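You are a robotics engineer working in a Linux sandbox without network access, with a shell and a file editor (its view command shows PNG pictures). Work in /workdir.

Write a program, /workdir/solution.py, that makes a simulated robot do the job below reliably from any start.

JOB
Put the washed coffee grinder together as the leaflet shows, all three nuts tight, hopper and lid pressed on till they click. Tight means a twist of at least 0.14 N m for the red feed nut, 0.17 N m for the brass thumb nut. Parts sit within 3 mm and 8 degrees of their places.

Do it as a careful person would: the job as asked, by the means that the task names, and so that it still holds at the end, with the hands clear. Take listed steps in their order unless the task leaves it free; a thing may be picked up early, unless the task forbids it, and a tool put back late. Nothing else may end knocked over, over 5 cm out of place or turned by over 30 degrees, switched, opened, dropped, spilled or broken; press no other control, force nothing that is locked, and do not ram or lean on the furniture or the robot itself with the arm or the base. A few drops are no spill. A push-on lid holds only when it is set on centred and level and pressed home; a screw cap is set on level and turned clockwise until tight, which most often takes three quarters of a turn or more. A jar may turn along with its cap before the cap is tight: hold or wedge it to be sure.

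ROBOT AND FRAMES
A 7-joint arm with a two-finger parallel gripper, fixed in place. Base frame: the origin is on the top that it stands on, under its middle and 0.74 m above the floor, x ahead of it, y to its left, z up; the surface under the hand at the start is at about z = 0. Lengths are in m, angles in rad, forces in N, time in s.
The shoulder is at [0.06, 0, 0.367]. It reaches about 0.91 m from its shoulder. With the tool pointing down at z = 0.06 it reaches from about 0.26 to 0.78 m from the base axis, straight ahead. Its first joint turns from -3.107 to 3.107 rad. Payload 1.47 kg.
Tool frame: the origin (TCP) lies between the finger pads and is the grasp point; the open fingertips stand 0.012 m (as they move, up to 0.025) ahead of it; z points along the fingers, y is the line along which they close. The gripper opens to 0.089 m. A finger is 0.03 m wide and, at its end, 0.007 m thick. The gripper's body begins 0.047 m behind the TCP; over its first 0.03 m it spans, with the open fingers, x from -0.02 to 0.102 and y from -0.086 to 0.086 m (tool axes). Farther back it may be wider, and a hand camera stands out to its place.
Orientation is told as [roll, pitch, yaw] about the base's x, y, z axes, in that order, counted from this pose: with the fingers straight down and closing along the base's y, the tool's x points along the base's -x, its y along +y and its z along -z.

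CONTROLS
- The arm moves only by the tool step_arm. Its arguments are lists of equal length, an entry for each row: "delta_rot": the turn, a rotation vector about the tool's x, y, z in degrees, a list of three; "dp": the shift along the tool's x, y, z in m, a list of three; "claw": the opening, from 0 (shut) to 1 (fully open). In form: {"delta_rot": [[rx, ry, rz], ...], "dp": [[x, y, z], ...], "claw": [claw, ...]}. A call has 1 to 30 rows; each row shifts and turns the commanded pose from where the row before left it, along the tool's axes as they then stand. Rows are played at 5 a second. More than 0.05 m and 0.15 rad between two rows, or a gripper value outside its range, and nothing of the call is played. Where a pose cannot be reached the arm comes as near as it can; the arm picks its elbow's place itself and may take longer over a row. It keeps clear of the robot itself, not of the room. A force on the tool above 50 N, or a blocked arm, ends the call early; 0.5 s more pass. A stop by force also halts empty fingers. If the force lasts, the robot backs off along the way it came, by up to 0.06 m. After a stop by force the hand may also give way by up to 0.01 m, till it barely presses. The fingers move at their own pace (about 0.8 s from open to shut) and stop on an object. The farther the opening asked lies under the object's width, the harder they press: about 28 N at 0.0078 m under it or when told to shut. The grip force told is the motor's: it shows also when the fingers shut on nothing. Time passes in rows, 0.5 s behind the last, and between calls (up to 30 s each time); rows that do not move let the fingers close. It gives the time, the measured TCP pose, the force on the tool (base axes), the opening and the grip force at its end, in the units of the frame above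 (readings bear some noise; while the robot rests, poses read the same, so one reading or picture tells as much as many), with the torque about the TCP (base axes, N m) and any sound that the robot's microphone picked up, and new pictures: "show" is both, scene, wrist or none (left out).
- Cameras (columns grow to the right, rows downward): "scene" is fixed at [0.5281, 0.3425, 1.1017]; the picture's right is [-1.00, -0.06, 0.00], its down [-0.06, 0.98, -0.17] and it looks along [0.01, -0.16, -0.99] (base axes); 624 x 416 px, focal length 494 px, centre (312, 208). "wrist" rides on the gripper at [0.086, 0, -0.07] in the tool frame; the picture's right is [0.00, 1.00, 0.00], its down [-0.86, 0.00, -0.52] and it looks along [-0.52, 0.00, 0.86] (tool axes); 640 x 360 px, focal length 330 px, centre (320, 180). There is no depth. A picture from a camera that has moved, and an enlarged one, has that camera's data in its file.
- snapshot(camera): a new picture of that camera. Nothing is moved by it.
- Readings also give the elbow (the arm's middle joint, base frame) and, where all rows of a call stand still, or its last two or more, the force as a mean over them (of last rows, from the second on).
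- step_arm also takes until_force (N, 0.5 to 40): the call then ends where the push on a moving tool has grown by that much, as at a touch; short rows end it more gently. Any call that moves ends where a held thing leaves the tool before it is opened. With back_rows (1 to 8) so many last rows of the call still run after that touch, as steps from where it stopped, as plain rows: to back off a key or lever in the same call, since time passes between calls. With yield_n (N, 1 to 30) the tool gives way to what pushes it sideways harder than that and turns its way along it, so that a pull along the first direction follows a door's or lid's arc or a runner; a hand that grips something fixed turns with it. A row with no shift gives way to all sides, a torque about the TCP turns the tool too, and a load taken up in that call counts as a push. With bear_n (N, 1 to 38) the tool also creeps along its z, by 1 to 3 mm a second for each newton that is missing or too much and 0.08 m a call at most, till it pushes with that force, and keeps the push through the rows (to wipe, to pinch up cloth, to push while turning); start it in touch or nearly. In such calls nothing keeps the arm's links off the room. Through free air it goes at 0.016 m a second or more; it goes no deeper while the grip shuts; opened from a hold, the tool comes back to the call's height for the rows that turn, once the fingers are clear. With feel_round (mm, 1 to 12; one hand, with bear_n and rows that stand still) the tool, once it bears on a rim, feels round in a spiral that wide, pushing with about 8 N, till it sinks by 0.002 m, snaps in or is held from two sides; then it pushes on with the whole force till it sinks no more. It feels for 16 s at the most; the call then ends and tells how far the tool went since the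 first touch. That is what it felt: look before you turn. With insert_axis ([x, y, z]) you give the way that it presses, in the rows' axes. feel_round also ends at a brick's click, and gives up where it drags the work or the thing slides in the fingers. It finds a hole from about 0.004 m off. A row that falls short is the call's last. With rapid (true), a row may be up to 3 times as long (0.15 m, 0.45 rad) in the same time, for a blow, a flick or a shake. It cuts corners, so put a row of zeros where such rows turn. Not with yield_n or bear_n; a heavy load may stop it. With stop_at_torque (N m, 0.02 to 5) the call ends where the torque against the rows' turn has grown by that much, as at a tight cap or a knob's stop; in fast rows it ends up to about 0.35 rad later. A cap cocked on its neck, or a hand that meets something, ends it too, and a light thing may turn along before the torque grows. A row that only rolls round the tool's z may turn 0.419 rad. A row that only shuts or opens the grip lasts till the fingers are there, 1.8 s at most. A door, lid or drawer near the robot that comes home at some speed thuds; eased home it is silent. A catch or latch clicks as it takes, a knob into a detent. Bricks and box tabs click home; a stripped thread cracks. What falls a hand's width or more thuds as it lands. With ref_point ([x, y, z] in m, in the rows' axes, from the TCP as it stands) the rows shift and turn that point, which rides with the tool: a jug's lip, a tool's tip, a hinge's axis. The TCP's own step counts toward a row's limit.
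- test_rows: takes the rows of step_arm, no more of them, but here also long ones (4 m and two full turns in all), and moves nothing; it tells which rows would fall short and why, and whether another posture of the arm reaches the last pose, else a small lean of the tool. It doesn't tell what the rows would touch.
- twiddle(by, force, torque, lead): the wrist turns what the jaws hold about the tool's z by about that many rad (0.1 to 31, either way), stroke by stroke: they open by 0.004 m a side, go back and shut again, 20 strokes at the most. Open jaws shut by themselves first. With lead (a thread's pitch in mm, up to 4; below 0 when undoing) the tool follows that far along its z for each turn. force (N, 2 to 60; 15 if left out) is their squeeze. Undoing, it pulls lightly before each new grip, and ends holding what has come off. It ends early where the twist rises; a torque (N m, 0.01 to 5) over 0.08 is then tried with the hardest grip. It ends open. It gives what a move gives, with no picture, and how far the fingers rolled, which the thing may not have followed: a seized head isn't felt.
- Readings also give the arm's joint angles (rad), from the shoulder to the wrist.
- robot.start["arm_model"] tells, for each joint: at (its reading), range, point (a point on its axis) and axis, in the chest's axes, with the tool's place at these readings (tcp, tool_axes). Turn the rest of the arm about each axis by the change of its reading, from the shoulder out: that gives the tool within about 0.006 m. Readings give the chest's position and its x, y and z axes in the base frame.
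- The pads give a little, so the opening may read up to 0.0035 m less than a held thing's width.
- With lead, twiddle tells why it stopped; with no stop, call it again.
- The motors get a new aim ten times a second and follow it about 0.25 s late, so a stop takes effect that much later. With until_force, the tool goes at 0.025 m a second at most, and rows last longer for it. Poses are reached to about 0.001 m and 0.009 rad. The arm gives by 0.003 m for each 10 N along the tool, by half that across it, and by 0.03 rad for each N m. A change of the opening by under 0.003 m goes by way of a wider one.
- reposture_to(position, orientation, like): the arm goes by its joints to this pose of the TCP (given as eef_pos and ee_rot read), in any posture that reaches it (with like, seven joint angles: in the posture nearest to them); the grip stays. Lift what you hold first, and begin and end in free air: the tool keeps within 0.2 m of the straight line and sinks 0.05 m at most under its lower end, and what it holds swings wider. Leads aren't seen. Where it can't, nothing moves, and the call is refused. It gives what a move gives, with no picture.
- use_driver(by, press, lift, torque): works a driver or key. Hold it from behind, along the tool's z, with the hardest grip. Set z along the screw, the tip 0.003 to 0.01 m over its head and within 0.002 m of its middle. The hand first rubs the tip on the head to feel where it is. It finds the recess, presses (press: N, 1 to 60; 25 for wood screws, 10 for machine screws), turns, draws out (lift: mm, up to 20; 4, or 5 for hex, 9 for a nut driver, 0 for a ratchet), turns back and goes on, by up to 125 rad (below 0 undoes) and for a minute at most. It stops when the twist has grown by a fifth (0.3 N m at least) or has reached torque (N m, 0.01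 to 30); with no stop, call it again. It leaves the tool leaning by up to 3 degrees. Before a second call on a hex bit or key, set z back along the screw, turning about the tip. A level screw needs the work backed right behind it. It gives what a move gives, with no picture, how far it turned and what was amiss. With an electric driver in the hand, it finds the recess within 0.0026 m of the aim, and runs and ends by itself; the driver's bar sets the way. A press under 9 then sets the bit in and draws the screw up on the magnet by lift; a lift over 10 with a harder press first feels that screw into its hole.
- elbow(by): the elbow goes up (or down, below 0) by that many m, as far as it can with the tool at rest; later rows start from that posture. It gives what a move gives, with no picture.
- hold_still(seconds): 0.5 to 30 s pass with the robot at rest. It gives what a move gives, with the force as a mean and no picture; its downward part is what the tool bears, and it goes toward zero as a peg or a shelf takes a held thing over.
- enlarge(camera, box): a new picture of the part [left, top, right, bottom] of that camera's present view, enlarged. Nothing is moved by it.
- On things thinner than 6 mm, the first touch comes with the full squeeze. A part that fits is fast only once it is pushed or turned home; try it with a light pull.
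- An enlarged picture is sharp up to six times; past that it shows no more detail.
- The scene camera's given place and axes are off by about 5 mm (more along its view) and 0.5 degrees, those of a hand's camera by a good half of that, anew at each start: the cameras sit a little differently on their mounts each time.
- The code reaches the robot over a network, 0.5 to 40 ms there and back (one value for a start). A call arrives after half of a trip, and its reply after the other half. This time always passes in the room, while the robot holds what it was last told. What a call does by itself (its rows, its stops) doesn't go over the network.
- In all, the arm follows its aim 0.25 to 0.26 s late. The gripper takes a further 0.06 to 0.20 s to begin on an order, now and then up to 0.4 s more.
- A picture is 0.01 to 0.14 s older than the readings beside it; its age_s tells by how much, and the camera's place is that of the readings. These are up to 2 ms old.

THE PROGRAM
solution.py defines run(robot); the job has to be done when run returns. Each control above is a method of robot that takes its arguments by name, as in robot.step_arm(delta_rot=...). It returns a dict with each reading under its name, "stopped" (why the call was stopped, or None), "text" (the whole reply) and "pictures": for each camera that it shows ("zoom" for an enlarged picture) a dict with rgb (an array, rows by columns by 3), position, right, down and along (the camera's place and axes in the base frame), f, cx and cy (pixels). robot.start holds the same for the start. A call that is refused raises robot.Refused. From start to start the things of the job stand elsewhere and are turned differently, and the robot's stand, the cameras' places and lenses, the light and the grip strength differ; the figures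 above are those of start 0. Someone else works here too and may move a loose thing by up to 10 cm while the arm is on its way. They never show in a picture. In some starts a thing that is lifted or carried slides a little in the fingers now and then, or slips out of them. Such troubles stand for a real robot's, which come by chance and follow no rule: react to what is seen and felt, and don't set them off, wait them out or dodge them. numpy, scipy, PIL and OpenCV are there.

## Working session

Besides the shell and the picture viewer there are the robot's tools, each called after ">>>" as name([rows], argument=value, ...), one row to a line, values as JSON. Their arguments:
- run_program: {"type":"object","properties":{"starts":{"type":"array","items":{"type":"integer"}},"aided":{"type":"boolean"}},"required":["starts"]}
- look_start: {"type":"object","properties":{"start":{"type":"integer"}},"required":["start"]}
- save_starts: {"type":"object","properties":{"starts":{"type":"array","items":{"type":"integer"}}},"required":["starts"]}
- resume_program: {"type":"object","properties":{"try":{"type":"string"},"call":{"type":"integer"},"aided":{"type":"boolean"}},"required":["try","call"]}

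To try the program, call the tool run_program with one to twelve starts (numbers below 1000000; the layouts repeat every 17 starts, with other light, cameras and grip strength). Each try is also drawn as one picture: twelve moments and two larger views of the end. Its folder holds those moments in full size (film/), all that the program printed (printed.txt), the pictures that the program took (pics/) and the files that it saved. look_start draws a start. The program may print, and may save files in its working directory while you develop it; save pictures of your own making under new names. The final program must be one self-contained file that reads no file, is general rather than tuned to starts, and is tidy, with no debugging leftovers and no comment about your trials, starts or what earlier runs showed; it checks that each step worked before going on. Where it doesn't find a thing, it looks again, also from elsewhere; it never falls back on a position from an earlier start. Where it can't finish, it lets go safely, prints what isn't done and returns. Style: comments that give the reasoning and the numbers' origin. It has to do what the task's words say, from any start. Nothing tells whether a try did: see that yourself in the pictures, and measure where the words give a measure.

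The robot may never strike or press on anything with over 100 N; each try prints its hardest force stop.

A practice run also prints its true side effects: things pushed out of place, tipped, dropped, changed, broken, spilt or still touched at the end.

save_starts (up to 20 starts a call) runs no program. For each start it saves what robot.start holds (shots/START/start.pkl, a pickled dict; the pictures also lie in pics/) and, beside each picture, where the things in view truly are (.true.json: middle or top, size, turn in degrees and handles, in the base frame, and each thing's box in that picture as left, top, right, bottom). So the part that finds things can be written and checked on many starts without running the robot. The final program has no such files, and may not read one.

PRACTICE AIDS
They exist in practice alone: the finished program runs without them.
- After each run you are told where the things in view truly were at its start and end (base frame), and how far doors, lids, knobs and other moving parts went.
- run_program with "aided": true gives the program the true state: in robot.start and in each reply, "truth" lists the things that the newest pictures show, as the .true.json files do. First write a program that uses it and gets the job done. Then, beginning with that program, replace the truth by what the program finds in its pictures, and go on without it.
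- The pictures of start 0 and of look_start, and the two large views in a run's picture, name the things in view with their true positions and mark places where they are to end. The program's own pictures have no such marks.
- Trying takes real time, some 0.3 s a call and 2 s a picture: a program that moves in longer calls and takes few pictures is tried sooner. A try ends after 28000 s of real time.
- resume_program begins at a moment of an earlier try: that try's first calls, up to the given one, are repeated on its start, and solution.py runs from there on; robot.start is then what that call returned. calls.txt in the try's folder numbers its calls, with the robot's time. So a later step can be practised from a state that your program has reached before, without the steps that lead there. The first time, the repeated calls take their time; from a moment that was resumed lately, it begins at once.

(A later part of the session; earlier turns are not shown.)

```bash
cd /workdir/runs/; for s in 4 12; do echo == $s; sed -n '/^red feed/,$p' 015_start$s/log.txt | grep -v "touch $" | grep -v "^chest\|^elbow\|^ee_rot\|^joint\|^force\|^time_s\|in hand\|picked\|^eef\|^wrist\|^width\|^grip\|^mean" | cut -c1-200 | head -90; done
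```

```text
== 4
red feed nut
   fit15 measure share 0.93 delta [ 0.1  -0.09 -0.  ] r[ 0.  0. -0.]
   fit16 look_in_hand share 0.83 delta [0.97 0.   0.55] r[0.   0.26 0.  ]
   part gap 7.4 [ -0.22  -0.34 115.4 ] r[  -0.21    0.05 -104.82] F [-0.1  0.8  0.3]
   part  [ -0.22  -0.34 115.4 ] r[  -0.21    0.05 -104.82] F [ 0.3 -0.6  1.1]
     > t279 z 140.7 w 33.5  {'fingers rolled': 19.199, 'strokes': 7}
   part [-0.01, -0.04, -0.03] [  1.36   0.89 111.11] r[-0.88 -0.71 54.3 ] F [ 0.1 -0.9 -0.1]
     > t357 z 136.0 w 32.0 the twist at the wrist rose to the torque asked for {'fingers rolled': 17.994, 'strokes': 8}
   part [-0.03, 0.0, -0.01] [  0.08   0.23 106.39] r[ -0.72  -0.02 127.7 ] F [0.4 0.4 0.6]
fingers rolled: 17.994
strokes: 8
stopped: the twist at the wrist rose to the torque asked for
spacer sleeve
   fit17 measure share 0.96 delta [ 0.06 -0.07  0.  ] r[-0.  0.  0.]
   fit18 look_in_hand share 0.80 delta [ 0.42 -0.01  0.15] r[ 0.03 -0.04  0.  ]
   part gap -0.0 [-59.64  -0.35  70.  ] r[  -0.01   -0.51 -150.12] F [ 2.4 -2.4  0.3]
   part  [-59.64  -0.35  70.  ] r[  -0.01   -0.51 -150.12] F [ 2.5 -1.7 -0.2]
spacer sleeve
   fit19 measure share 0.93 delta [-0.07 -0.09  0.  ] r[-0.  0.  0.]
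   fit20 look_in_hand share 0.76 delta [-0.07  0.01  0.36] r[-0.07 -0.3   0.  ]
   part gap -0.5 [59.92  0.52 69.51] r[   0.07   -0.1  -120.06] F [0.1 0.9 0.9]
   part  [60.02  0.5  69.51] r[   0.07   -0.1  -120.06] F [-1.1 -0.5  0.8]
burr carrier
   fit21 measure share 0.80 delta [ 0.01  0.01 -0.  ] r[-0.   -0.   -0.07]
TROUBLE the fingers do not hold the burr carrier
  dropped at [ 0.57 -0.23  0.  ] truth []
burr carrier
   fit22 measure share 0.79 delta [-0.01  0.03 -0.  ] r[-0.   -0.   -0.08]
   fit23 look_in_hand share 0.70 delta [-2.46 -0.08  0.29] r[ 0.04 -0.07  0.31]
   part gap 0.1 [-0.77 -0.09 82.05] r[0.13 0.22 0.16] F [-1.   0.7  3. ]
   part  [-0.81 -0.01 82.06] r[0.25 0.11 0.16] F [ 0.1 -0.2 -1.4]
ring burr
   fit24 measure share 0.88 delta [0.01 0.06 0.  ] r[-0.   -0.    0.07]
   fit25 look_in_hand share 0.76 delta [0.1  0.02 0.03] r[0.1  0.24 0.24]
   part gap 0.5 [ 0.49  0.31 93.92] r[-0.33 -0.01  0.18] F [0.2 0.  1. ]
   part  [ 0.49  0.31 93.82] r[-0.33 -0.01  0.18] F [-0.6 -1.   1.3]
throat plate
   fit26 measure share 0.87 delta [-0.08 -0.02  0.  ] r[0.   0.   0.02]
   fit27 look_in_hand share 0.79 delta [-1.14 -0.1   0.09] r[ 0.21  0.43 -0.11]
   part gap -0.0 [ -0.12   0.31 115.97] r[-0.   -0.05  0.09] F [-0.7  0.2  0.8]
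   part  [ -0.14   0.22 115.87] r[-0.   -0.05  0.09] F [-0.2 -0.8 -0.3]
brass thumb nut
   fit28 measure share 1.00 delta [ 0.08 -0.01 -0.  ] r[-0. -0. -0.]
   fit29 look_in_hand share 0.96 delta [ 0.19 -0.1   0.34] r[-0.1 -0.  -0. ]
   part gap 8.3 [-59.72  -0.16 129.31] r[ -0.2   -0.29 105.13] F [-1.8  1.4  2.4]
   part  [-59.82  -0.25 129.21] r[ -0.36  -0.08 105.13] F [-0.2  0.5  0.5]
     > t678 z 155.0 w 37.6  {'fingers rolled': 18.326, 'strokes': 7}
   part [0.02, -0.02, 0.0] [-59.83  -0.17 125.81] r[ -0.82  -0.38 -45.5 ] F [-0.4  0.1  0.5]
     > t740 z 151.4 w 37.6  {'fingers rolled': 15.708, 'strokes': 6}
   part [-0.01, -0.02, -0.01] [-59.46   0.02 122.21] r[ -1.27  -0.49 -45.21] F [-0.2 -0.5 -0.2]
     > t774 z 150.4 w 37.6 the twist at the wrist rose to the torque asked for {'fingers rolled': 4.084, 'strokes': 4}
   part [-0.02, -0.02, -0.01] [-60.11  -0.36 121.22] r[ -0.25   0.65 133.21] F [-0.7  0.1  0.4]
fingers rolled: 4.084
strokes: 4
stopped: the twist at the wrist rose to the torque asked for
brass thumb nut
   fit30 measure share 0.92 delta [ 0.09 -0.01 -0.  ] r[ 0. -0.  0.]
   fit31 look_in_hand share 0.93 delta [-0.8  -0.06  0.56] r[-0.05  0.07  0.  ]
   part gap 7.6 [ 60.14   0.12 128.59] r[  0.25   0.   149.79] F [-0.7  1.6  0.4]
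   part  [ 60.14   0.16 128.59] r[  0.03  -0.38 149.79] F [-2.7  3.1  3.1]
     > t874 z 155.1 w 38.2  {'fingers rolled': 17.104, 'strokes': 6}
   part [-0.03, 0.01, 0.01] [ 60.19  -0.47 125.69] r[-0.01 -0.19 69.8 ] F [-0.2 -0.4 -1. ]
     > t934 z 151.8 w 38.2  {'fingers rolled': 16.406, 'strokes': 6}
   part [0.02, 0.0, 0.03] [ 59.66  -0.37 122.39] r[ 0.51  0.41 29.81] F [0.1 0.5 0.4]
     > t967 z 151.5 w 37.5 the twist at the wrist rose to the torque asked for {'fingers rolled': 4.538, 'strokes': 4}
   part [0.03, 0.0, -0.01] [ 60.82   0.43 122.08] r[  1.22  -0.17 169.09] F [-0.4  0.2  0.3]
fingers rolled: 4.538
strokes: 4
stopped: the twist at the wrist rose to the torque asked for
orange scale ring
   fit32 measure share 0.88 delta [ 0.09  0.01 -0.  ] r[-0. -0.  0.]
   fit33 look_in_hand share 0.83 delta [-0.32 -0.02  0.55] r[-0.01  0.34 -0.  ]
   part gap 0.8 [ -0.01   0.18 121.8 ] r[   0.06    0.05 -119.94] F [0.9 0.1 0.2]
   part  [  0.02   0.22 121.8 ] r[   0.18    0.12 -119.94] F [ 1.7 -0.2  1.7]
bean hopper
   fit34 measure share 0.95 delta [-0.03 -0.02 -0.  ] r[ 0. -0. -0.]
   fit35 look_in_hand share 0.81 delta [-0.04 -0.    0.64] r[ 0.12 -0.25  0.  ]
     > t1074 z 189.4 w 54.9 stopped in row 8: touch {'heard': 'snap'}
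   part gap -0.5 [ -0.17   0.27 127.51] r[   0.14   -0.1  -150.28] F [ 0.1  2.5 -1.5]
   part press 10 [ -0.17   0.27 127.51] r[   0.14   -0.1  -150.28] F [-0.1  0.9  0.8]
   part press 15 [ -0.23   0.3  127.51] r[   0.09   -0.04 -150.28] F [-0.3  0.7  0.2]
   part press 20 [ -0.2    0.18 127.51] r[   0.14   -0.1  -150.28] F [-0.3  0.   1.4]
   part press 28 [ -0.26  -0.16 126.71] r[   0.14    0.12 -150.28] F [ 0.7 -0.2 -1.6]
   part press 35 [ -0.95  -1.55 123.11] r[   0.09   -0.15 -150.4 ] F [-4.6  3.1 18.6]
grinder lid
   fit36 measure share 0.99 delta [-0.22  0.01 -0.  ] r[ 0. -0. -0.]
   fit37 look_in_hand share 0.90 delta [-0.21 -0.04  0.35] r[ 0.01 -0.23  0.  ]
   part gap 1.1 [ -0.2   -0.73 190.1 ] r[  -0.1    -0.44 -149.82] F [ 0.5 -2.   0.2]
     > t1120 z 228.5 w 18.8 stopped in row 7: touch {'heard': 'snap, pop'}
   part press 10 [ -0.55  -0.44 189.9 ] r[  -0.1    -0.44 -149.82] F [ 0.3 -0.3  0.4]
== 12
red feed nut
   fit14 measure share 0.92 delta [-0.1 -0.   0. ] r[0. 0. 0.]
   fit15 look_in_hand share 0.96 delta [-1.25 -0.06 -0.04] r[ 0.02 -0.37  0.  ]
   part gap 11.7 [ -0.27  -0.05 119.72] r[-0.04  0.25 30.16] F [-0.6 -0.2  1.4]
   part  [ -0.29   0.23 119.62] r[-0.04  0.25 30.16] F [-0.3  0.5 -0.2]
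     > t264 z 145.6 w 32.6  {'fingers rolled': 18.5, 'strokes': 7}
   part [0.0, 0.01, 0.01] [  0.63   0.52 115.33] r[   1.56   -0.57 -129.98] F [0.  0.  0.2]
     > t332 z 141.0 w 32.6  {'fingers rolled': 18.675, 'strokes': 7}
   part [-0.01, -0.01, 0.0] [  0.49   0.77 110.72] r[   0.75   -0.   -120.07] F [ 0.2  0.  -0.4]
     > t364 z 139.8 w 32.6 the twist at the wrist rose to the torque asked for {'fingers rolled': 3.648, 'strokes': 4}
   part [0.01, 0.0, 0.0] [ -0.4   -0.91 109.52] r[-0.65  0.39 73.88] F [0.2 0.1 0.3]
fingers rolled: 3.648
strokes: 4
stopped: the twist at the wrist rose to the torque asked for
spacer sleeve
   fit16 measure share 0.91 delta [ 0.29 -0.08  0.  ] r[ 0.  0. -0.]
   fit17 look_in_hand share 0.95 delta [-0.61 -0.    0.13] r[-0.03 -0.56 -0.  ]
   part gap 63.9 [-59.28   0.08 133.94] r[-0.04  0.04 45.1 ] F [ 0.9 -0.9 -0.7]
   part  [-59.15   0.22 133.64] r[-0.04  0.04 45.1 ] F [ 0.2  1.4 -0.4]
spacer sleeve
   fit18 measure share 0.90 delta [ 0.3  -0.06  0.  ] r[0. 0. 0.]
   fit19 look_in_hand share 0.95 delta [-0.42 -0.01  0.59] r[-0.01 -0.41  0.  ]
   part gap -0.5 [60.18 -0.14 69.49] r[-0.18 -0.28 29.98] F [ 0.1  0.7 -0.4]
   part  [60.18 -0.14 69.49] r[-0.18 -0.28 29.98] F [0.5 0.  1.2]
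burr carrier
   fit20 measure share 0.78 delta [ 0.3  -0.13  0.  ] r[0.   0.   0.03]
   fit21 look_in_hand share 0.74 delta [ 0.71 -0.05 -0.91] r[-0.01  0.1   0.04]
   part gap -0.1 [-0.    0.33 81.88] r[  -0.21   -0.2  -179.96] F [-0.3 -0.4  0.8]
   part  [-0.    0.33 81.88] r[  -0.21   -0.2  -179.96] F [ 0.4  0.  -0.7]
ring burr
   fit22 measure share 0.86 delta [0.04 0.15 0.  ] r[-0.   -0.   -0.02]
   fit23 look_in_hand share 0.76 delta [ 0.42  0.1  -0.84] r[ 0.08  0.39 -0.61]
   part gap 0.7 [-0.56  0.32 94.11] r[ 0.28 -0.05 -0.35] F [-0.5 -0.9  0.7]
   part  [-0.52  0.37 94.01] r[ 0.23 -0.02 -0.35] F [ 0.7 -0.8  0.6]
throat plate
   fit24 measure share 0.80 delta [ 0.03 -0.08  0.  ] r[0. 0. 0.]
   fit25 look_in_hand share 0.72 delta [ 0.09  0.09 -0.61] r[-0.18 -0.05 -0.09]
   part gap 0.2 [  0.35   0.19 116.19] r[ -0.   -0.2 179.8] F [-0.8  0.4  0.8]
   part  [  0.49   0.2  116.19] r[ -0.   -0.2 179.8] F [-0.1 -0.3  0.2]
brass thumb nut
   fit26 measure share 0.93 delta [ 0.14 -0.07 -0.  ] r[ 0. -0.  0.]
   fit27 look_in_hand share 0.94 delta [-0.27  0.07 -0.22] r[ 0.14  0.02 -0.  ]
   part gap 2.9 [-59.54   0.09 123.9 ] r[  0.14  -0.28 -44.98] F [ 3. -3.  0.]
   part  [-59.55   0.07 123.2 ] r[  0.29  -0.34 -45.04] F [ 3.1 -1.6 -1.1]
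     > t671 z 147.4 w 36.0  {'fingers rolled': 18.675, 'strokes': 7}
   part [0.01, 0.02, -0.01] [-60.65   0.44 118.  ] r[  0.72  -0.19 145.08] F [ 0.4  0.7 -0.5]
     > t731 z 147.3 w 36.3  {'fingers rolled': 11.362, 'strokes': 6}
   part [0.0, -0.01, 0.02] [-60.88   0.74 117.9 ] r[   0.28    0.78 -146.51] F [-0.8 -0.6  0.1]
fingers rolled: 11.362
strokes: 6
brass thumb nut
   fit28 measure share 0.97 delta [ 1.77 -0.41 -0.  ] r[ 0.  0. -0.]
TROUBLE the fingers met something on the way down to the brass thumb nut
brass thumb nut
   fit29 measure share 0.99 delta [ 0.07  0.08 -0.  ] r[ 0.  0. -0.]
TROUBLE the fingers met something on the way down to the brass thumb nut
brass thumb nut
   fit30 measure share 0.97 delta [ 0.11 -0.12 -0.  ] r[ 0. -0. -0.]
TROUBLE the fingers met something on the way down to the brass thumb nut
brass thumb nut
   fit31 measure share 0.98 delta [-0.18  0.38 -0.  ] r[0. 0. 0.]
TROUBLE the fingers met something on the way down to the brass thumb nut
orange scale ring
TROUBLE the hand cannot get at the orange scale ring
orange scale ring
TROUBLE the hand cannot get at the orange scale ring
orange scale ring
TROUBLE the hand cannot get at the orange scale ring
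orange scale ring
TROUBLE the hand cannot get at the orange scale ring
bean hopper
   fit32 measure share 0.21 delta [-0.14 -0.88  0.  ] r[ 0.  0. -0.]
TROUBLE the bean hopper is no longer where it was
bean hopper
   fit33 measure share 0.92 delta [ 0.06 -0.    0.  ] r[ 0. -0.  0.]
   fit34 look_in_hand share 0.79 delta [ 0.25  0.   -0.89] r[-0.07  0.08 -0.  ]
     > t904 z 190.2 w 55.6 stopped in row 8: touch {'heard': 'snap'}
   part gap 0.1 [ -0.46  -0.03 128.07] r[-0.03  0.03 15.16] F [-0.9  1.4 -0.8]
   part press 10 [ -0.36   0.31 128.07] r[ 0.02 -0.08 15.16] F [-1.   0.8  1.3]
   part press 15 [ -0.53   0.03 127.97] r[-0.03  0.03 15.16] F [-0.8  0.4  1.7]
   part press 20 [  1.38   1.25 123.57] r[ 0.21 -0.25 15.1 ] F [-5.8  5.5 18.2]
   part press 28 [  3.08   2.22 115.57] r[ 0.22 -0.43 14.98] F [-5.3  3.1 24. ]
   part press 35 [  4.37   2.69 104.97] r[ 0.27 -0.54 14.87] F [-0.9  0.9 14.5]
grinder lid
   fit35 measure share 0.98 delta [-0.08 -0.03  0.  ] r[-0.  0.  0.]
   fit36 look_in_hand share 0.88 delta [ 0.18 -0.01 -1.64] r[-0.03  0.34  0.  ]
   part gap 1.2 [  0.1   -0.3  190.16] r[ 0.05  0.14 30.19] F [-0.2  0.7  1.5]
   part press 10 [ -0.04  -0.31 190.16] r[ 0.05  0.14 30.19] F [ 0.5 -0.6  2.1]
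     > t956 z 229.3 w 18.9 stopped in row 10: touch {'heard': 'snap, pop'}
   part press 15 [ -0.16   0.29 188.77] r[ 0.17 -0.07 30.24] F [ 0.  -0.1  0.3]
```

```bash
cd /workdir/runs/; grep -n -B1 -A6 "fit21 " 015_start4/log.txt | cut -c1-200; tail -n 12 015_start4/log.txt | cut -c1-220; echo; sed -n '/fit16 /,/fit18 /p;/fit26 /,/fit29 /p' 015_start12/log.txt | grep -v "^chest\|^elbow\|^ee_rot\|^joint\|^force\|^time_s\|^eef\|^wrist\|^width\|^grip\|^mean" | cut -c1-200; head -9 015_start12/log.txt | cut -c1-200
```

```text
89-burr carrier
90:   fit21 measure share 0.80 delta [ 0.01  0.01 -0.  ] r[-0.   -0.   -0.07]
91-TROUBLE the fingers do not hold the burr carrier
92-  dropped at [ 0.57 -0.23  0.  ] truth []
93-burr carrier
94-   fit22 measure share 0.79 delta [-0.01  0.03 -0.  ] r[-0.   -0.   -0.08]
95-   picked t488 p [ 564.8 -233.6  120.2] err [-2.27 -1.61  0.87] w 56.7 F [ 0.2  1.  -0.6] elbow z 0.59 off -0.01 tw -0.5 q7 0.6
96-   in hand [ 0.34  0.   27.3 ] r[  -0. -180.    0.]
   part press 10 [ -0.55  -0.44 189.9 ] r[  -0.1    -0.44 -149.82] F [ 0.3 -0.3  0.4]
     > t1122 z 227.4 w 18.8 stopped in row 9: touch 
   part press 15 [  0.08  -0.68 188.8 ] r[   0.23   -0.11 -149.82] F [-0.6 -1.  -0.1]
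     > t1125 z 228.1 w 18.8 stopped in row 11: touch 
   part press 20 [ -0.8   -1.53 189.5 ] r[   0.45   -0.33 -149.82] F [0.4 0.3 1.3]
   part press 28 [ -1.42  -2.8  188.9 ] r[  -0.15   -0.17 -149.94] F [-7.4  1.5 26. ]
     > t1131 z 227.5 w 18.8 stopped in row 12: the force on the tool passed its limit at 53 N (the readings are from after the stop); the commanded pose is now the measured one {'stops so far': '1, the hardest at 53 N'}
   part press 35 [ -1.49  -2.59 188.9 ] r[   0.61    0.05 -149.77] F [-2.7  0.9  3.2]
     > t1133 z 227.2 w 25.0  {'stops so far': '1, the hardest at 53 N'}
     > t1134 z 283.6 w 25.0  {'stops so far': '1, the hardest at 53 N'}
     > t1135 z 283.2 w 25.0  {'stops so far': '1, the hardest at 53 N'}
     > t1137 z 371.4 w 25.0  {'stops so far': '1, the hardest at 53 N'}

   fit16 measure share 0.91 delta [ 0.29 -0.08  0.  ] r[ 0.  0. -0.]
   picked t385 p [411.7  34.  122.9] err [-0.28 -0.43  0.9 ] w 18.0 F [ 0.6 -0.1 -0.8] elbow z 0.65 off -0.00 tw -0.4 q7 0.4
   in hand [-0.13  0.   29.7 ] r[178.46 -23.49   0.  ]
   fit17 look_in_hand share 0.95 delta [-0.61 -0.    0.13] r[-0.03 -0.56 -0.  ]
     > t394 z 165.5 w 18.0 stopped in row 3: touch 
     > t398 z 165.3 w 18.0 stopped in row 3: touch 
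     > t402 z 164.9 w 18.0 stopped in row 3: touch 
   part gap 63.9 [-59.28   0.08 133.94] r[-0.04  0.04 45.1 ] F [ 0.9 -0.9 -0.7]
     > t406 z 164.4 w 18.0 stopped in row 3: touch 
   part  [-59.15   0.22 133.64] r[-0.04  0.04 45.1 ] F [ 0.2  1.4 -0.4]
spacer sleeve
   fit18 measure share 0.90 delta [ 0.3  -0.06  0.  ] r[0. 0. 0.]
   fit26 measure share 0.93 delta [ 0.14 -0.07 -0.  ] r[ 0. -0.  0.]
   picked t579 p [312.7 131.1 121.3] err [ 0.63 -0.11  0.41] w 24.2 F [ 0.  -0.8 -0.7] elbow z 0.66 off 0.01 tw 0.3 q7 -0.4
   in hand [ 0.06  0.   28.7 ] r[-166.3   -68.88    0.  ]
   fit27 look_in_hand share 0.94 delta [-0.27  0.07 -0.22] r[ 0.14  0.02 -0.  ]
     > t590 z 158.2 w 24.2 stopped in row 6: touch 
     > t594 z 158.2 w 23.8 stopped in row 3: touch 
     > t599 z 152.5 w 23.8 stopped in row 6: touch 
     > t603 z 152.5 w 23.8 stopped in row 3: touch 
     > t607 z 152.7 w 23.8 stopped in row 3: touch 
   part gap 2.9 [-59.54   0.09 123.9 ] r[  0.14  -0.28 -44.98] F [ 3. -3.  0.]
     > t609 z 152.6 w 23.8 stopped in row 3: touch 
   part  [-59.55   0.07 123.2 ] r[  0.29  -0.34 -45.04] F [ 3.1 -1.6 -1.1]
     > t671 z 147.4 w 36.0  {'fingers rolled': 18.675, 'strokes': 7}
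   part [0.01, 0.02, -0.01] [-60.65   0.44 118.  ] r[  0.72  -0.19 145.08] F [ 0.4  0.7 -0.5]
     > t731 z 147.3 w 36.3  {'fingers rolled': 11.362, 'strokes': 6}
   part [0.0, -0.01, 0.02] [-60.88   0.74 117.9 ] r[   0.28    0.78 -146.51] F [-0.8 -0.6  0.1]
fingers rolled: 11.362
strokes: 6
brass thumb nut
   fit28 measure share 0.97 delta [ 1.77 -0.41 -0.  ] r[ 0.  0. -0.]
     > t750 z 57.6 w 36.2 stopped in row 15: touch 
TROUBLE the fingers met something on the way down to the brass thumb nut
brass thumb nut
   fit29 measure share 0.99 delta [ 0.07  0.08 -0.  ] r[ 0.  0. -0.]
base [ 367.12 -124.49   -0.  ] r[ -0.    -0.   -48.03] missing []
   fit1 fit_mount share 0.86 delta [-0.04  0.81  0.02] r[ 0.   -0.   -0.37]
   fit2 fit_mount share 0.89 delta [ 1.73 -2.32  0.02] r[-0.   -0.    0.02]
   fit3 fit_mount share 0.90 delta [-0.04  0.23  0.57] r[-0.   -0.    0.01]
   fit4 fit_mount share 0.91 delta [-0.14 -0.02  0.27] r[-0.   -0.    0.07]
   fit5 fit_mount share 0.88 delta [ 0.03 -0.07 -0.07] r[-0.   -0.   -0.04]
   fit6 fit_mount share 0.85 delta [ 0.02  0.01 -0.06] r[-0.  -0.  -0.1]
   fit7 fit_mount share 0.74 delta [ 0.02 -0.01  0.17] r[ 0.   -0.   -0.06]
base [ 376.42 -119.58    0.92] r[ -0.    -0.   -47.78] mount [ 1.36 -1.09  0.05] r[ 0.14 -0.14  0.41] [-9.3  -4.91  0.  ]
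```

View /workdir/runs/015_start4/film.png

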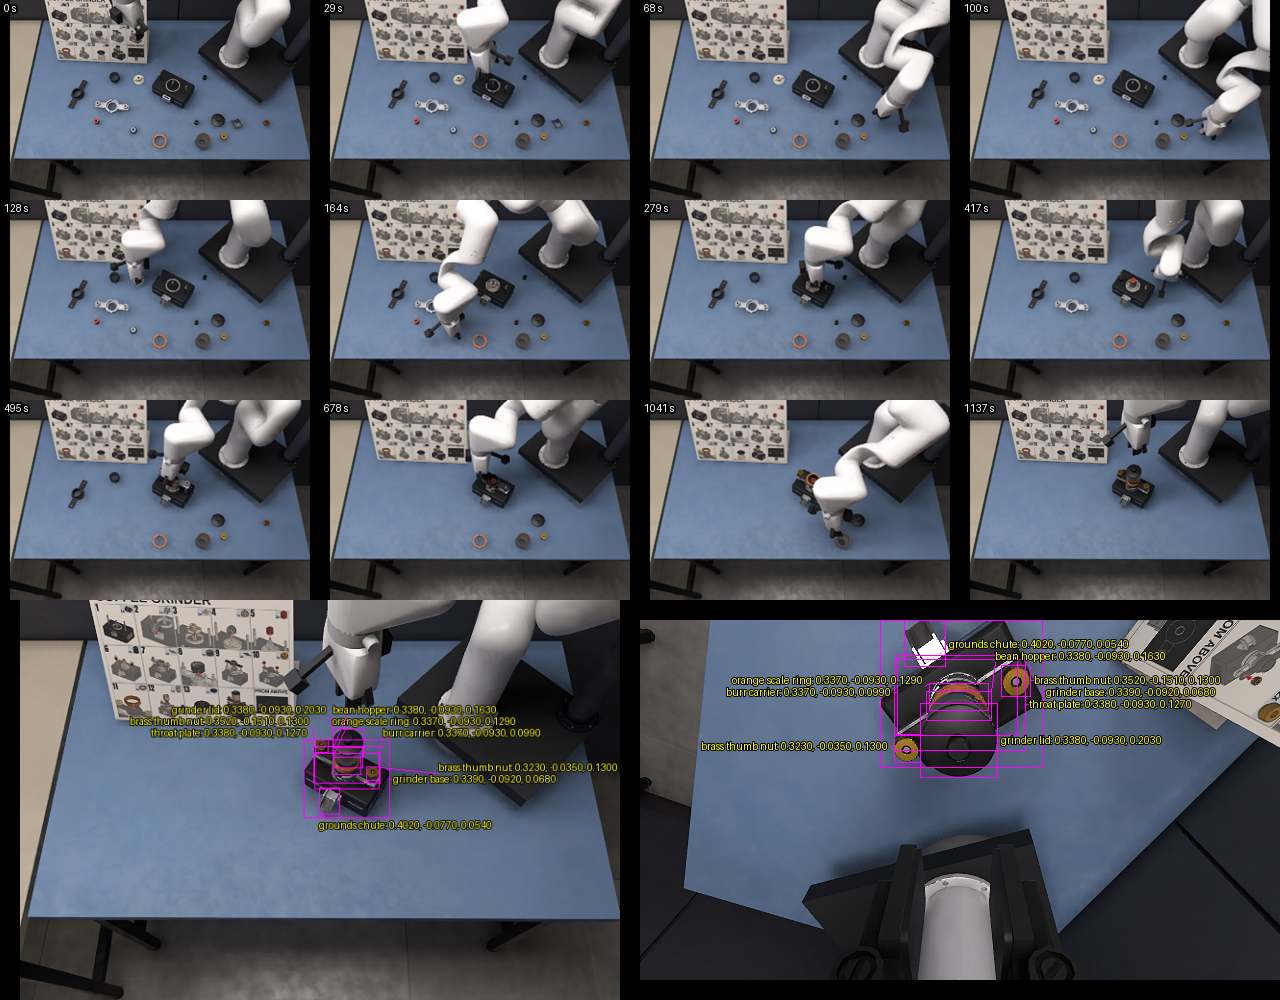

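```bash
cd /workdir; ls; wc -l src/*.py dev/*.py; cat dev/build.sh; cat src/a_head.py src/b_shapes.py src/c_parts.py
```

```text
__pycache__
dev
mont.py
pics
runs
shots
solution.py
src
start0
    77 src/a_head.py
   161 src/b_shapes.py
   134 src/c_parts.py
   182 src/d_arm.py
   130 src/e_sight.py
    87 src/f_room.py
   211 src/g_scan.py
    50 src/h_eyes.py
   201 src/i_job.py
   275 src/j_build.py
    38 src/k_fit.py
    77 dev/base0.py
    26 dev/cands.py
    31 dev/common.py
    31 dev/dbg.py
    21 dev/fit_base.py
    17 dev/fit_base2.py
    22 dev/fit_base3.py
    20 dev/fit_base4.py
    23 dev/fit_base5.py
    59 dev/fit_parts.py
   111 dev/shapefit.py
    28 dev/t_plan.py
    15 dev/t_rests.py
     8 dev/t_scan.py
    45 dev/x_first.py
    46 dev/x_motion.py
    19 dev/x_survey.py
  2145 total
#!/bin/bash
# usage: build.sh extra_files...   -> solution.py
cd /workdir; cat "$@" > solution.py; python3 -m py_compile solution.py && wc -l solution.py
"""Assembles the coffee grinder in the order of its leaflet."""
import itertools

import cv2
import numpy as np
from scipy.spatial.transform import Rotation

MM = 1e-3
QUARTER, HALF, WHOLE = np.pi / 2, np.pi, 2 * np.pi
UP = np.array([0.0, 0.0, 1.0])


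class Trouble(Exception):
    """A step did not work; the message says what was seen or felt."""


# ------------------------------------------------------------------ poses

def rot(vector):
    angle = norm(vector)
    x, y, z = np.asarray(vector) / max(angle, 1e-12)
    K = np.array([[0, -z, y], [z, 0, -x], [-y, x, 0]])
    return np.eye(3) + np.sin(angle) * K + (1 - np.cos(angle)) * K @ K


def rotvec(matrix):
    return Rotation.from_matrix(matrix[:3, :3]).as_rotvec()


def pose(place=(0, 0, 0), axes=np.eye(3)):
    T = np.eye(4)
    T[:3, :3], T[:3, 3] = axes, place
    return T


def flat(x, y, yaw=0.0, z=0.0):
    """The pose of something that stands upright."""
    return pose((x, y, z), rot(UP * yaw))


def inv(T):
    return pose(-T[:3, :3].T @ T[:3, 3], T[:3, :3].T)


def apply(T, points):
    return np.asarray(points) @ T[:3, :3].T + T[:3, 3]


def shifted(T, by):
    return pose(T[:3, 3] + by, T[:3, :3])


def at_height(T, z):
    return shifted(T, UP * (z - T[2, 3]))


def yaw_of(T):
    return np.arctan2(T[1, 0], T[0, 0])


def tilt_of(T):
    return np.arccos(np.clip(T[2, 2], -1, 1))


def apart(A, B):
    """The level distance between two poses."""
    return norm(A[:2, 3] - B[:2, 3])


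def wrap(angle, period=2 * np.pi):
    return (angle + period / 2) % period - period / 2


def norm(v):
    return float(np.linalg.norm(v))



# ----------------------------------------------------------------- shapes

class Outline:
    """A polygon (mm) with a fast test for points well inside it."""
    CELL = 0.1

    def __init__(self, corners):
        self.corners = np.array(corners, float)
        self.mask = None

    def contains(self, u, v, grow):
        if self.mask is None:
            self.origin = self.corners.min(0) - 1
            cells = (self.corners - self.origin) / self.CELL
            mask = np.zeros(cells.max(0).astype(int)[::-1] + 11, np.uint8)
            cv2.fillPoly(mask, [np.round(cells).astype(np.int32)], 1)
            change = cv2.dilate if grow else cv2.erode
            self.mask = change(mask, np.ones((5, 5), np.uint8)).astype(bool)
        h, w = self.mask.shape
        col = np.clip((u - self.origin[0]) / self.CELL + 0.5, 0, w - 1).astype(int)
        row = np.clip((v - self.origin[1]) / self.CELL + 0.5, 0, h - 1).astype(int)
        return self.mask[row, col]


def line(a, b, step):
    """Points along a straight edge, each with the edge's direction."""
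    a, b = np.asarray(a, float), np.asarray(b, float)
    length = norm(b - a)
    n = int(length / step + 0.37)
    along = (np.arange(n) + 0.5) / max(n, 1)
    return np.hstack([a + np.outer(along, b - a),
                      np.tile((b - a) / max(length, 1e-9), (n, 1))])


class Lathe:
    """A profile of (radius, height) points, turned about an upright axis.
    A point with a third entry is a corner too soft to show as an edge."""

    def __init__(self, profile, x=0.0, cut=False):
        self.sharp = [p for p in profile if len(p) == 2 and p[0] > 0]
        self.profile = np.array([p[:2] for p in profile], float)
        self.outline = Outline([(r if r > 0 else -1, z) for r, z in self.profile])
        self.x, self.cut = x, cut

    def contains(self, p):
        return self.outline.contains(np.hypot(p[..., 0] - self.x, p[..., 1]),
                                     p[..., 2], self.cut)

    def creases(self, step):
        found = []
        for r, z in self.sharp:
            n = max(20, int(2 * np.pi * r / step + 0.37))
            a = np.arange(n) * 2 * np.pi / n
            c, s = np.cos(a), np.sin(a)
            found.append(np.c_[r * c + self.x, r * s, np.full(n, z), -s, c, np.zeros(n)])
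        return found

    def contours(self, eye, step):
        """Where the line of sight grazes a wall, the wall shows an edge too."""
        found = []
        away = np.hypot(eye[0] - self.x, eye[1]) + 1e-9
        bearing = np.arctan2(eye[1], eye[0] - self.x)
        for (r0, z0), (r1, z1) in zip(self.profile, self.profile[1:]):
            if z1 - z0 > 1.5 and r0 > 0 and not self.cut:
                cosine = (r0 + (r1 - r0) / (z1 - z0) * (eye[2] - z0)) / away
                if abs(cosine) < 0.98:
                    for a in bearing + np.array([1, -1]) * np.arccos(cosine):
                        c, s = np.cos(a), np.sin(a)
                        found.append(line((r0 * c + self.x, r0 * s, z0),
                                          (r1 * c + self.x, r1 * s, z1), step))
        return found


class Prism:
    """An outline drawn out from lo to hi: upward, or along x for a (y, z) one."""

    def __init__(self, corners, lo, hi, along_x=False, cut=False):
        self.outline, self.lo, self.hi, self.cut = Outline(corners), lo, hi, cut
        self.order = [1, 2, 0] if along_x else [0, 1, 2]

    def contains(self, p):
        u, v, w = (p[..., i] for i in self.order)
        slack = 0.2 if self.cut else -0.2
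        return ((w > self.lo - slack) & (w < self.hi + slack)
                & self.outline.contains(u, v, self.cut))

    def contours(self, eye, step):
        return []

    def creases(self, step):
        back, found = np.argsort(self.order), []
        corners = self.outline.corners
        for a, b in zip(corners, np.roll(corners, 1, 0)):
            for p, q in ((np.r_[a, self.lo], np.r_[b, self.lo]),
                         (np.r_[a, self.hi], np.r_[b, self.hi]),
                         (np.r_[a, self.lo], np.r_[a, self.hi])):
                found.append(line(p[back], q[back], step))
        return found


def box(x0, x1, y0, y1, z0, z1, cut=False):
    return Prism([(x0, y0), (x1, y0), (x1, y1), (x0, y1)], z0, z1, cut=cut)


class Shape:
    """Solids and cuts, given in mm; the methods speak metres."""

    def __init__(self, *solids):
        self.solids = solids
        self.lumps = [np.vstack(s.creases(4.0) + s.contours(np.array([1e3, 0, 0]), 4.0))[:, :3] * MM
                      for s in solids if not s.cut]
        self.points = np.vstack(self.lumps)
        self.lo, self.hi = self.points.min(0), self.points.max(0)
        self.height = self.hi[2]
        self.radius = np.hypot(*self.points[:, :2].T).max()
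        self.step = max(0.8, self.radius / MM / 50)
        edges = np.vstack([e for s in solids for e in s.creases(self.step)])
        # A true edge has the solid right beside it, which a cut's need not.
        around = 0.7 * np.array(list(itertools.product((-1, 1), repeat=3)))
        self.creases = edges[self.contains(edges[:, None, :3] + around).any(1)]
        self.sketches = {}
        grid = np.stack(np.meshgrid(*np.linspace(self.lo, self.hi, 30).T), -1).reshape(-1, 3)
        self.weight = grid[self.contains(grid / MM)].mean(0)  # its centre of gravity

    def contains(self, p):
        inside = np.zeros(p.shape[:-1], bool)
        for s in self.solids:
            inside = inside & ~s.contains(p) if s.cut else inside | s.contains(p)
        return inside

    def hides(self, points, eye):
        """Which of the points have the shape between them and the eye."""
        p, ray = points / MM, eye / MM - points / MM
        ray /= np.linalg.norm(ray, axis=1, keepdims=True)
        safe = np.where(np.abs(ray) < 1e-9, 1e-9, ray)
        t0, t1 = (self.lo / MM - 1 - p) / safe, (self.hi / MM + 1 - p) / safe
        near = np.maximum(np.minimum(t0, t1).max(1), 0.4)
        far = np.maximum(t0, t1).min(1)
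        hidden, meets = np.zeros(len(p), bool), far > near
        if meets.any():
            t = near[meets, None] + (far - near)[meets, None] * np.linspace(0, 1, 36) ** 1.5
            hidden[meets] = self.contains(p[meets, None] + t[..., None] * ray[meets, None]).any(1)
        return hidden

    def edges(self, eye, most=2000):
        """Points and directions of the edges that show from the eye."""
        e = np.vstack([self.creases]
                      + [e for s in self.solids for e in s.contours(eye / MM, self.step)])
        e = e[::1 + len(e) // most]
        e = e[~self.hides(e[:, :3] * MM, eye)]
        return e[:, :3] * MM, e[:, 3:]

    def sketch(self, eye):
        """Fewer edges, as seen from about that way, kept for the next search."""
        way = tuple(np.round(5 * eye / norm(eye)))
        if way not in self.sketches:
            self.sketches[way] = self.edges(np.array(way) / 8, most=280)
        return self.sketches[way]


# ------------------------------------------------------------------ parts
# Sizes are in mm, measured in close pictures from the hand camera. Each part's
# origin is under its axis, at its foot. The base's x runs through its studs,
# and its pocket is on the -y side.

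def stud(x, top):
    return Lathe([(0, 68, 0), (3.92, 68, 0), (3.92, top - 1.2, 0), (3.0, top), (0, top)], x)


def tube(radius, bore, height, outer_chamfer, inner_chamfer):
    return Lathe([(bore, 0), (radius, 0), (radius, height - outer_chamfer),
                  (radius - outer_chamfer, height), (bore + inner_chamfer, height),
                  (bore, height - inner_chamfer, 0)])


def square_hole(height):
    return box(-4.85, 4.85, -4.85, 4.85, -1, height, cut=True)


def stud_holes(radius, height):
    return [Lathe([(0, 0), (radius, 0, 0), (radius, height), (0, height)], x, cut=True)
            for x in (-60, 60)]


def vane(turn):
    corners = np.array([(-23.9, -1, 0), (23.9, -1, 0), (23.9, 1, 0), (-23.9, 1, 0)])
    return Prism((corners @ rot(UP * turn).T)[:, :2], 1, 8.6)


BASE = Shape(
    box(-79.2, 79.2, -44.35, 54.1, 0, 65.2),  # as its rounded edges appear
    Lathe([(26.5, 68, 0), (29.9, 68, 0), (29.9, 81.4, 0), (29.5, 81.8), (26.5, 81.8)]),
    stud(-60, 136.2), stud(60, 136.2), stud(0, 122.1), box(-4.43, 4.43, -4.43, 4.43, 68, 107.3),
    box(-17.7, 17.7, -57.8, -44, 34, 55.7), box(-12.55, 12.55, -54.6, -48.5, 36, 55.7, cut=True))
CHUTE_SIDE = [(18.25, 18), (18.25, 32.2), (-1.6, 32.2), (-19.6, 14.1), (-19.6, 0), (-13.7, 0),
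              (4.3, 18)]
CHUTE = Shape(
    Prism(CHUTE_SIDE, 11.1, 13.8, along_x=True), Prism(CHUTE_SIDE, -13.8, -11.1, along_x=True),
    Prism([(18.25, 18), (18.25, 20.9), (2.4, 20.9), (-19.6, 0.3), (-13.7, 0), (4.3, 18)],
          -11.1, 11.1, along_x=True),
    box(-11.9, 11.9, 11.85, 16.7, 0, 19))
SWEEPER = Shape(Lathe([(0, 0), (24.7, 0), (24.7, 2.9), (10.5, 2.9), (10.5, 20), (0, 20)]),
                vane(np.pi / 4), vane(-np.pi / 4), square_hole(20))
CONE = Shape(Lathe([(0, 0), (15.25, 0), (15.25, 7.6), (9.7, 18), (0, 18)]), square_hole(18))
RED_NUT = Shape(tube(10.76, 4.3, 19, 0.9, 0.7))
SLEEVE = Shape(tube(8.93, 4.62, 20, 0.5, 0.4))
CARRIER = Shape(
    Lathe([(19.1, 0), (29.05, 0), (29.05, 21.9), (24.36, 21.9), (24.36, 11.4), (19.1, 11.4)]),
    box(-5.2, 5.2, 23, 35, 11.4, 21.9, cut=True), box(-5.2, 5.2, -35, -23, 11.4, 21.9, cut=True),
    box(27, 71.6, -11.8, 11.8, 7.9, 17.5), box(-71.6, -27, -11.8, 11.8, 7.9, 17.5),
    *[Lathe([(0, 17.5, 0), (8.7, 17.5, 0), (8.7, 34), (0, 34)], x) for x in (-60, 60)],
    *stud_holes(4.67, 34))
RING_BURR = Shape(Lathe([(16, 0, 0), (22.45, 0), (22.45, 21.8), (18.9, 21.8), (13.9, 6)]),
                  box(-3.5, 3.5, 21, 28.1, 2.5, 8.8), box(-3.5, 3.5, -28.1, -21, 2.5, 8.8))
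PLATE = Shape(
    Lathe([(17.3, 0), (29, 0), (29, 5), (21.4, 5), (21.4, 21.8), (17.9, 21.8), (17.3, 20.8, 0)]),
    box(27, 71.9, -11.9, 11.9, 0, 5.2), box(-71.9, -27, -11.9, 11.9, 0, 5.2),
    *stud_holes(4.53, 5.2))
BRASS_NUT = Shape(Lathe([(4.17, 0, 0), (8.5, 0), (8.5, 4.9, 0), (12.4, 4.9), (12.4, 15),
                         (11.4, 16), (4.97, 16), (4.17, 15.2, 0)]))
SCALE_RING = Shape(tube(28, 22.33, 13, 0.7, 1.1))
HOPPER = Shape(Lathe([(13.6, 0), (17, 0), (17, 10, 0), (22, 10), (22, 14), (28.1, 30, 0),
                      (28.1, 68), (25.1, 68), (25.1, 30, 0), (13.6, 14)]))
LID = Shape(Lathe([(0, 0), (23, 0), (24.5, 7.2, 0), (28.96, 7.2), (28.96, 11), (7.95, 12, 0),
                   (9.3, 24.2), (7.54, 26), (0, 26)]))
# The leaflet is a board that leans back, its lower edge at -y.
LEAFLET = Shape(Prism([(-96.5, 1), (-94, 0), (96.5, 263), (94, 265)], -210, 210, along_x=True))


class Grip:
    """One way to hold a part, in mm: how wide it is there, and how high over
    its foot the fingertips end and the pads bear. ways are the hand's
    headings, from the part's x."""

    def __init__(self, width, tips, bears, ways=np.arange(24) * WHOLE / 24):
        self.width, self.tips, self.bears, self.ways = width * MM, tips * MM, bears * MM, ways


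class Kind:
    """What there is to know about one kind of part; lengths are given in mm.

    core: the radius of its widest round patch, seen from above
    period: the turn after which it looks the same; 0 if it is round
    hue: log(red / blue) and log(red / green), less those of the table
    grips: the first is for fitting it, any others for fetching it
    seats: its places on the base, as (x, y, z of its foot)
    entry: how high over its seat it meets its stud, shaft or socket
    lies: the other ways in which it can come to rest (those in which its centre
        of gravity is lowest), in degrees about its x, or about its x and y"""

    def __init__(self, name, shape, core, period, hue, grips=(), seats=(), entry=0, lies=()):
        self.name, self.shape, self.period, self.grips = name, shape, period, grips
        self.hue, self.core, self.entry = np.array(hue), core * MM, entry * MM
        self.seats = [pose(np.array(seat) * MM) for seat in seats]
        self.rests = [set_on(shape, pose(axes=rot(np.radians(np.r_[turn, 0, 0][:3]))), 0)
                      for turn in (0,) + tuple(lies)]


def set_on(shape, T, level):
    """The pose, raised or lowered till the shape touches that level."""
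    return shifted(T, UP * (level - apply(T, shape.points)[:, 2].min()))


REVERSIBLE = (RED_NUT, SLEEVE, SCALE_RING)  # alike at both ends
ACROSS, ALONG = np.array([0, HALF]), np.array([QUARTER, -QUARTER])
ASKEW = np.add.outer(ACROSS, [-0.55, -0.3, 0, 0.3, 0.55]).ravel()  # as far as the arms allow
GRINDER = Kind("grinder base", BASE, 62, WHOLE, (0.3, 0.16))
STEPS = [  # in the leaflet's order
    Kind("grounds chute", CHUTE, 17, WHOLE, (0.23, 0.12),
         [Grip(27.6, 20, 27, ALONG), Grip(37, 2, 16, ACROSS)], [(0, -66, 38)], 18,
         [135, -85, 180, (0, 90), (0, -90)]),
    Kind("grounds sweeper", SWEEPER, 25, QUARTER, (0.45, 0.2),
         [Grip(21, 10, 18), Grip(49.4, 1.5, 2)], [(0, 0, 70)], 52, [130, 180]),
    Kind("cone burr", CONE, 15, QUARTER, (0.05, 0.03),
         [Grip(30.5, 1.5, 6.5)], [(0, 0, 90)], 32, [118, 180]),
    Kind("red feed nut", RED_NUT, 11, 0, (0.93, 0.7),
         [Grip(21.5, 4, 13)], [(0, 0, 108)], 14, [90]),
    Kind("spacer sleeve", SLEEVE, 9, 0, (0.21, 0.11),
         [Grip(17.9, 5, 14)], [(-60, 0, 70), (60, 0, 70)], 66, [90]),
    Kind("burr carrier", CARRIER, 29, HALF, (0.3, 0.13),
         [Grip(57.5, 6, 15, ASKEW)], [(0, 0, 82)], 46, [149, 180, 90]),
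    Kind("ring burr", RING_BURR, 23, HALF, (0.1, 0.06),
         [Grip(45, 12, 19)], [(0, 0, 93.4)], 34, [180, (0, 90)]),
    Kind("throat plate", PLATE, 29, HALF, (0.3, 0.15),
         [Grip(42.8, 7, 16), Grip(58, 1.5, 3, ASKEW)], [(0, 0, 116)], 20, [180, 114]),
    Kind("brass thumb nut", BRASS_NUT, 12.4, 0, (1.2, 0.33),
         [Grip(24.8, 4, 12)], [(-60, 0, 121), (60, 0, 121)], 15, [180, 90, 51]),
    Kind("orange scale ring", SCALE_RING, 28, 0, (0.8, 0.38),
         [Grip(56, 2, 9)], [(0, 0, 121)], 17, [90]),
    Kind("bean hopper", HOPPER, 28, 0, (0.45, 0.21),
         [Grip(56.2, 40, 54)], [(0, 0, 128)], 10, [84, 180]),
    Kind("grinder lid", LID, 29, 0, (0.32, 0.16),
         [Grip(18.6, 13.5, 23), Grip(57.9, 3, 9)], [(0, 0, 189)], 7, [145, 180])]
```

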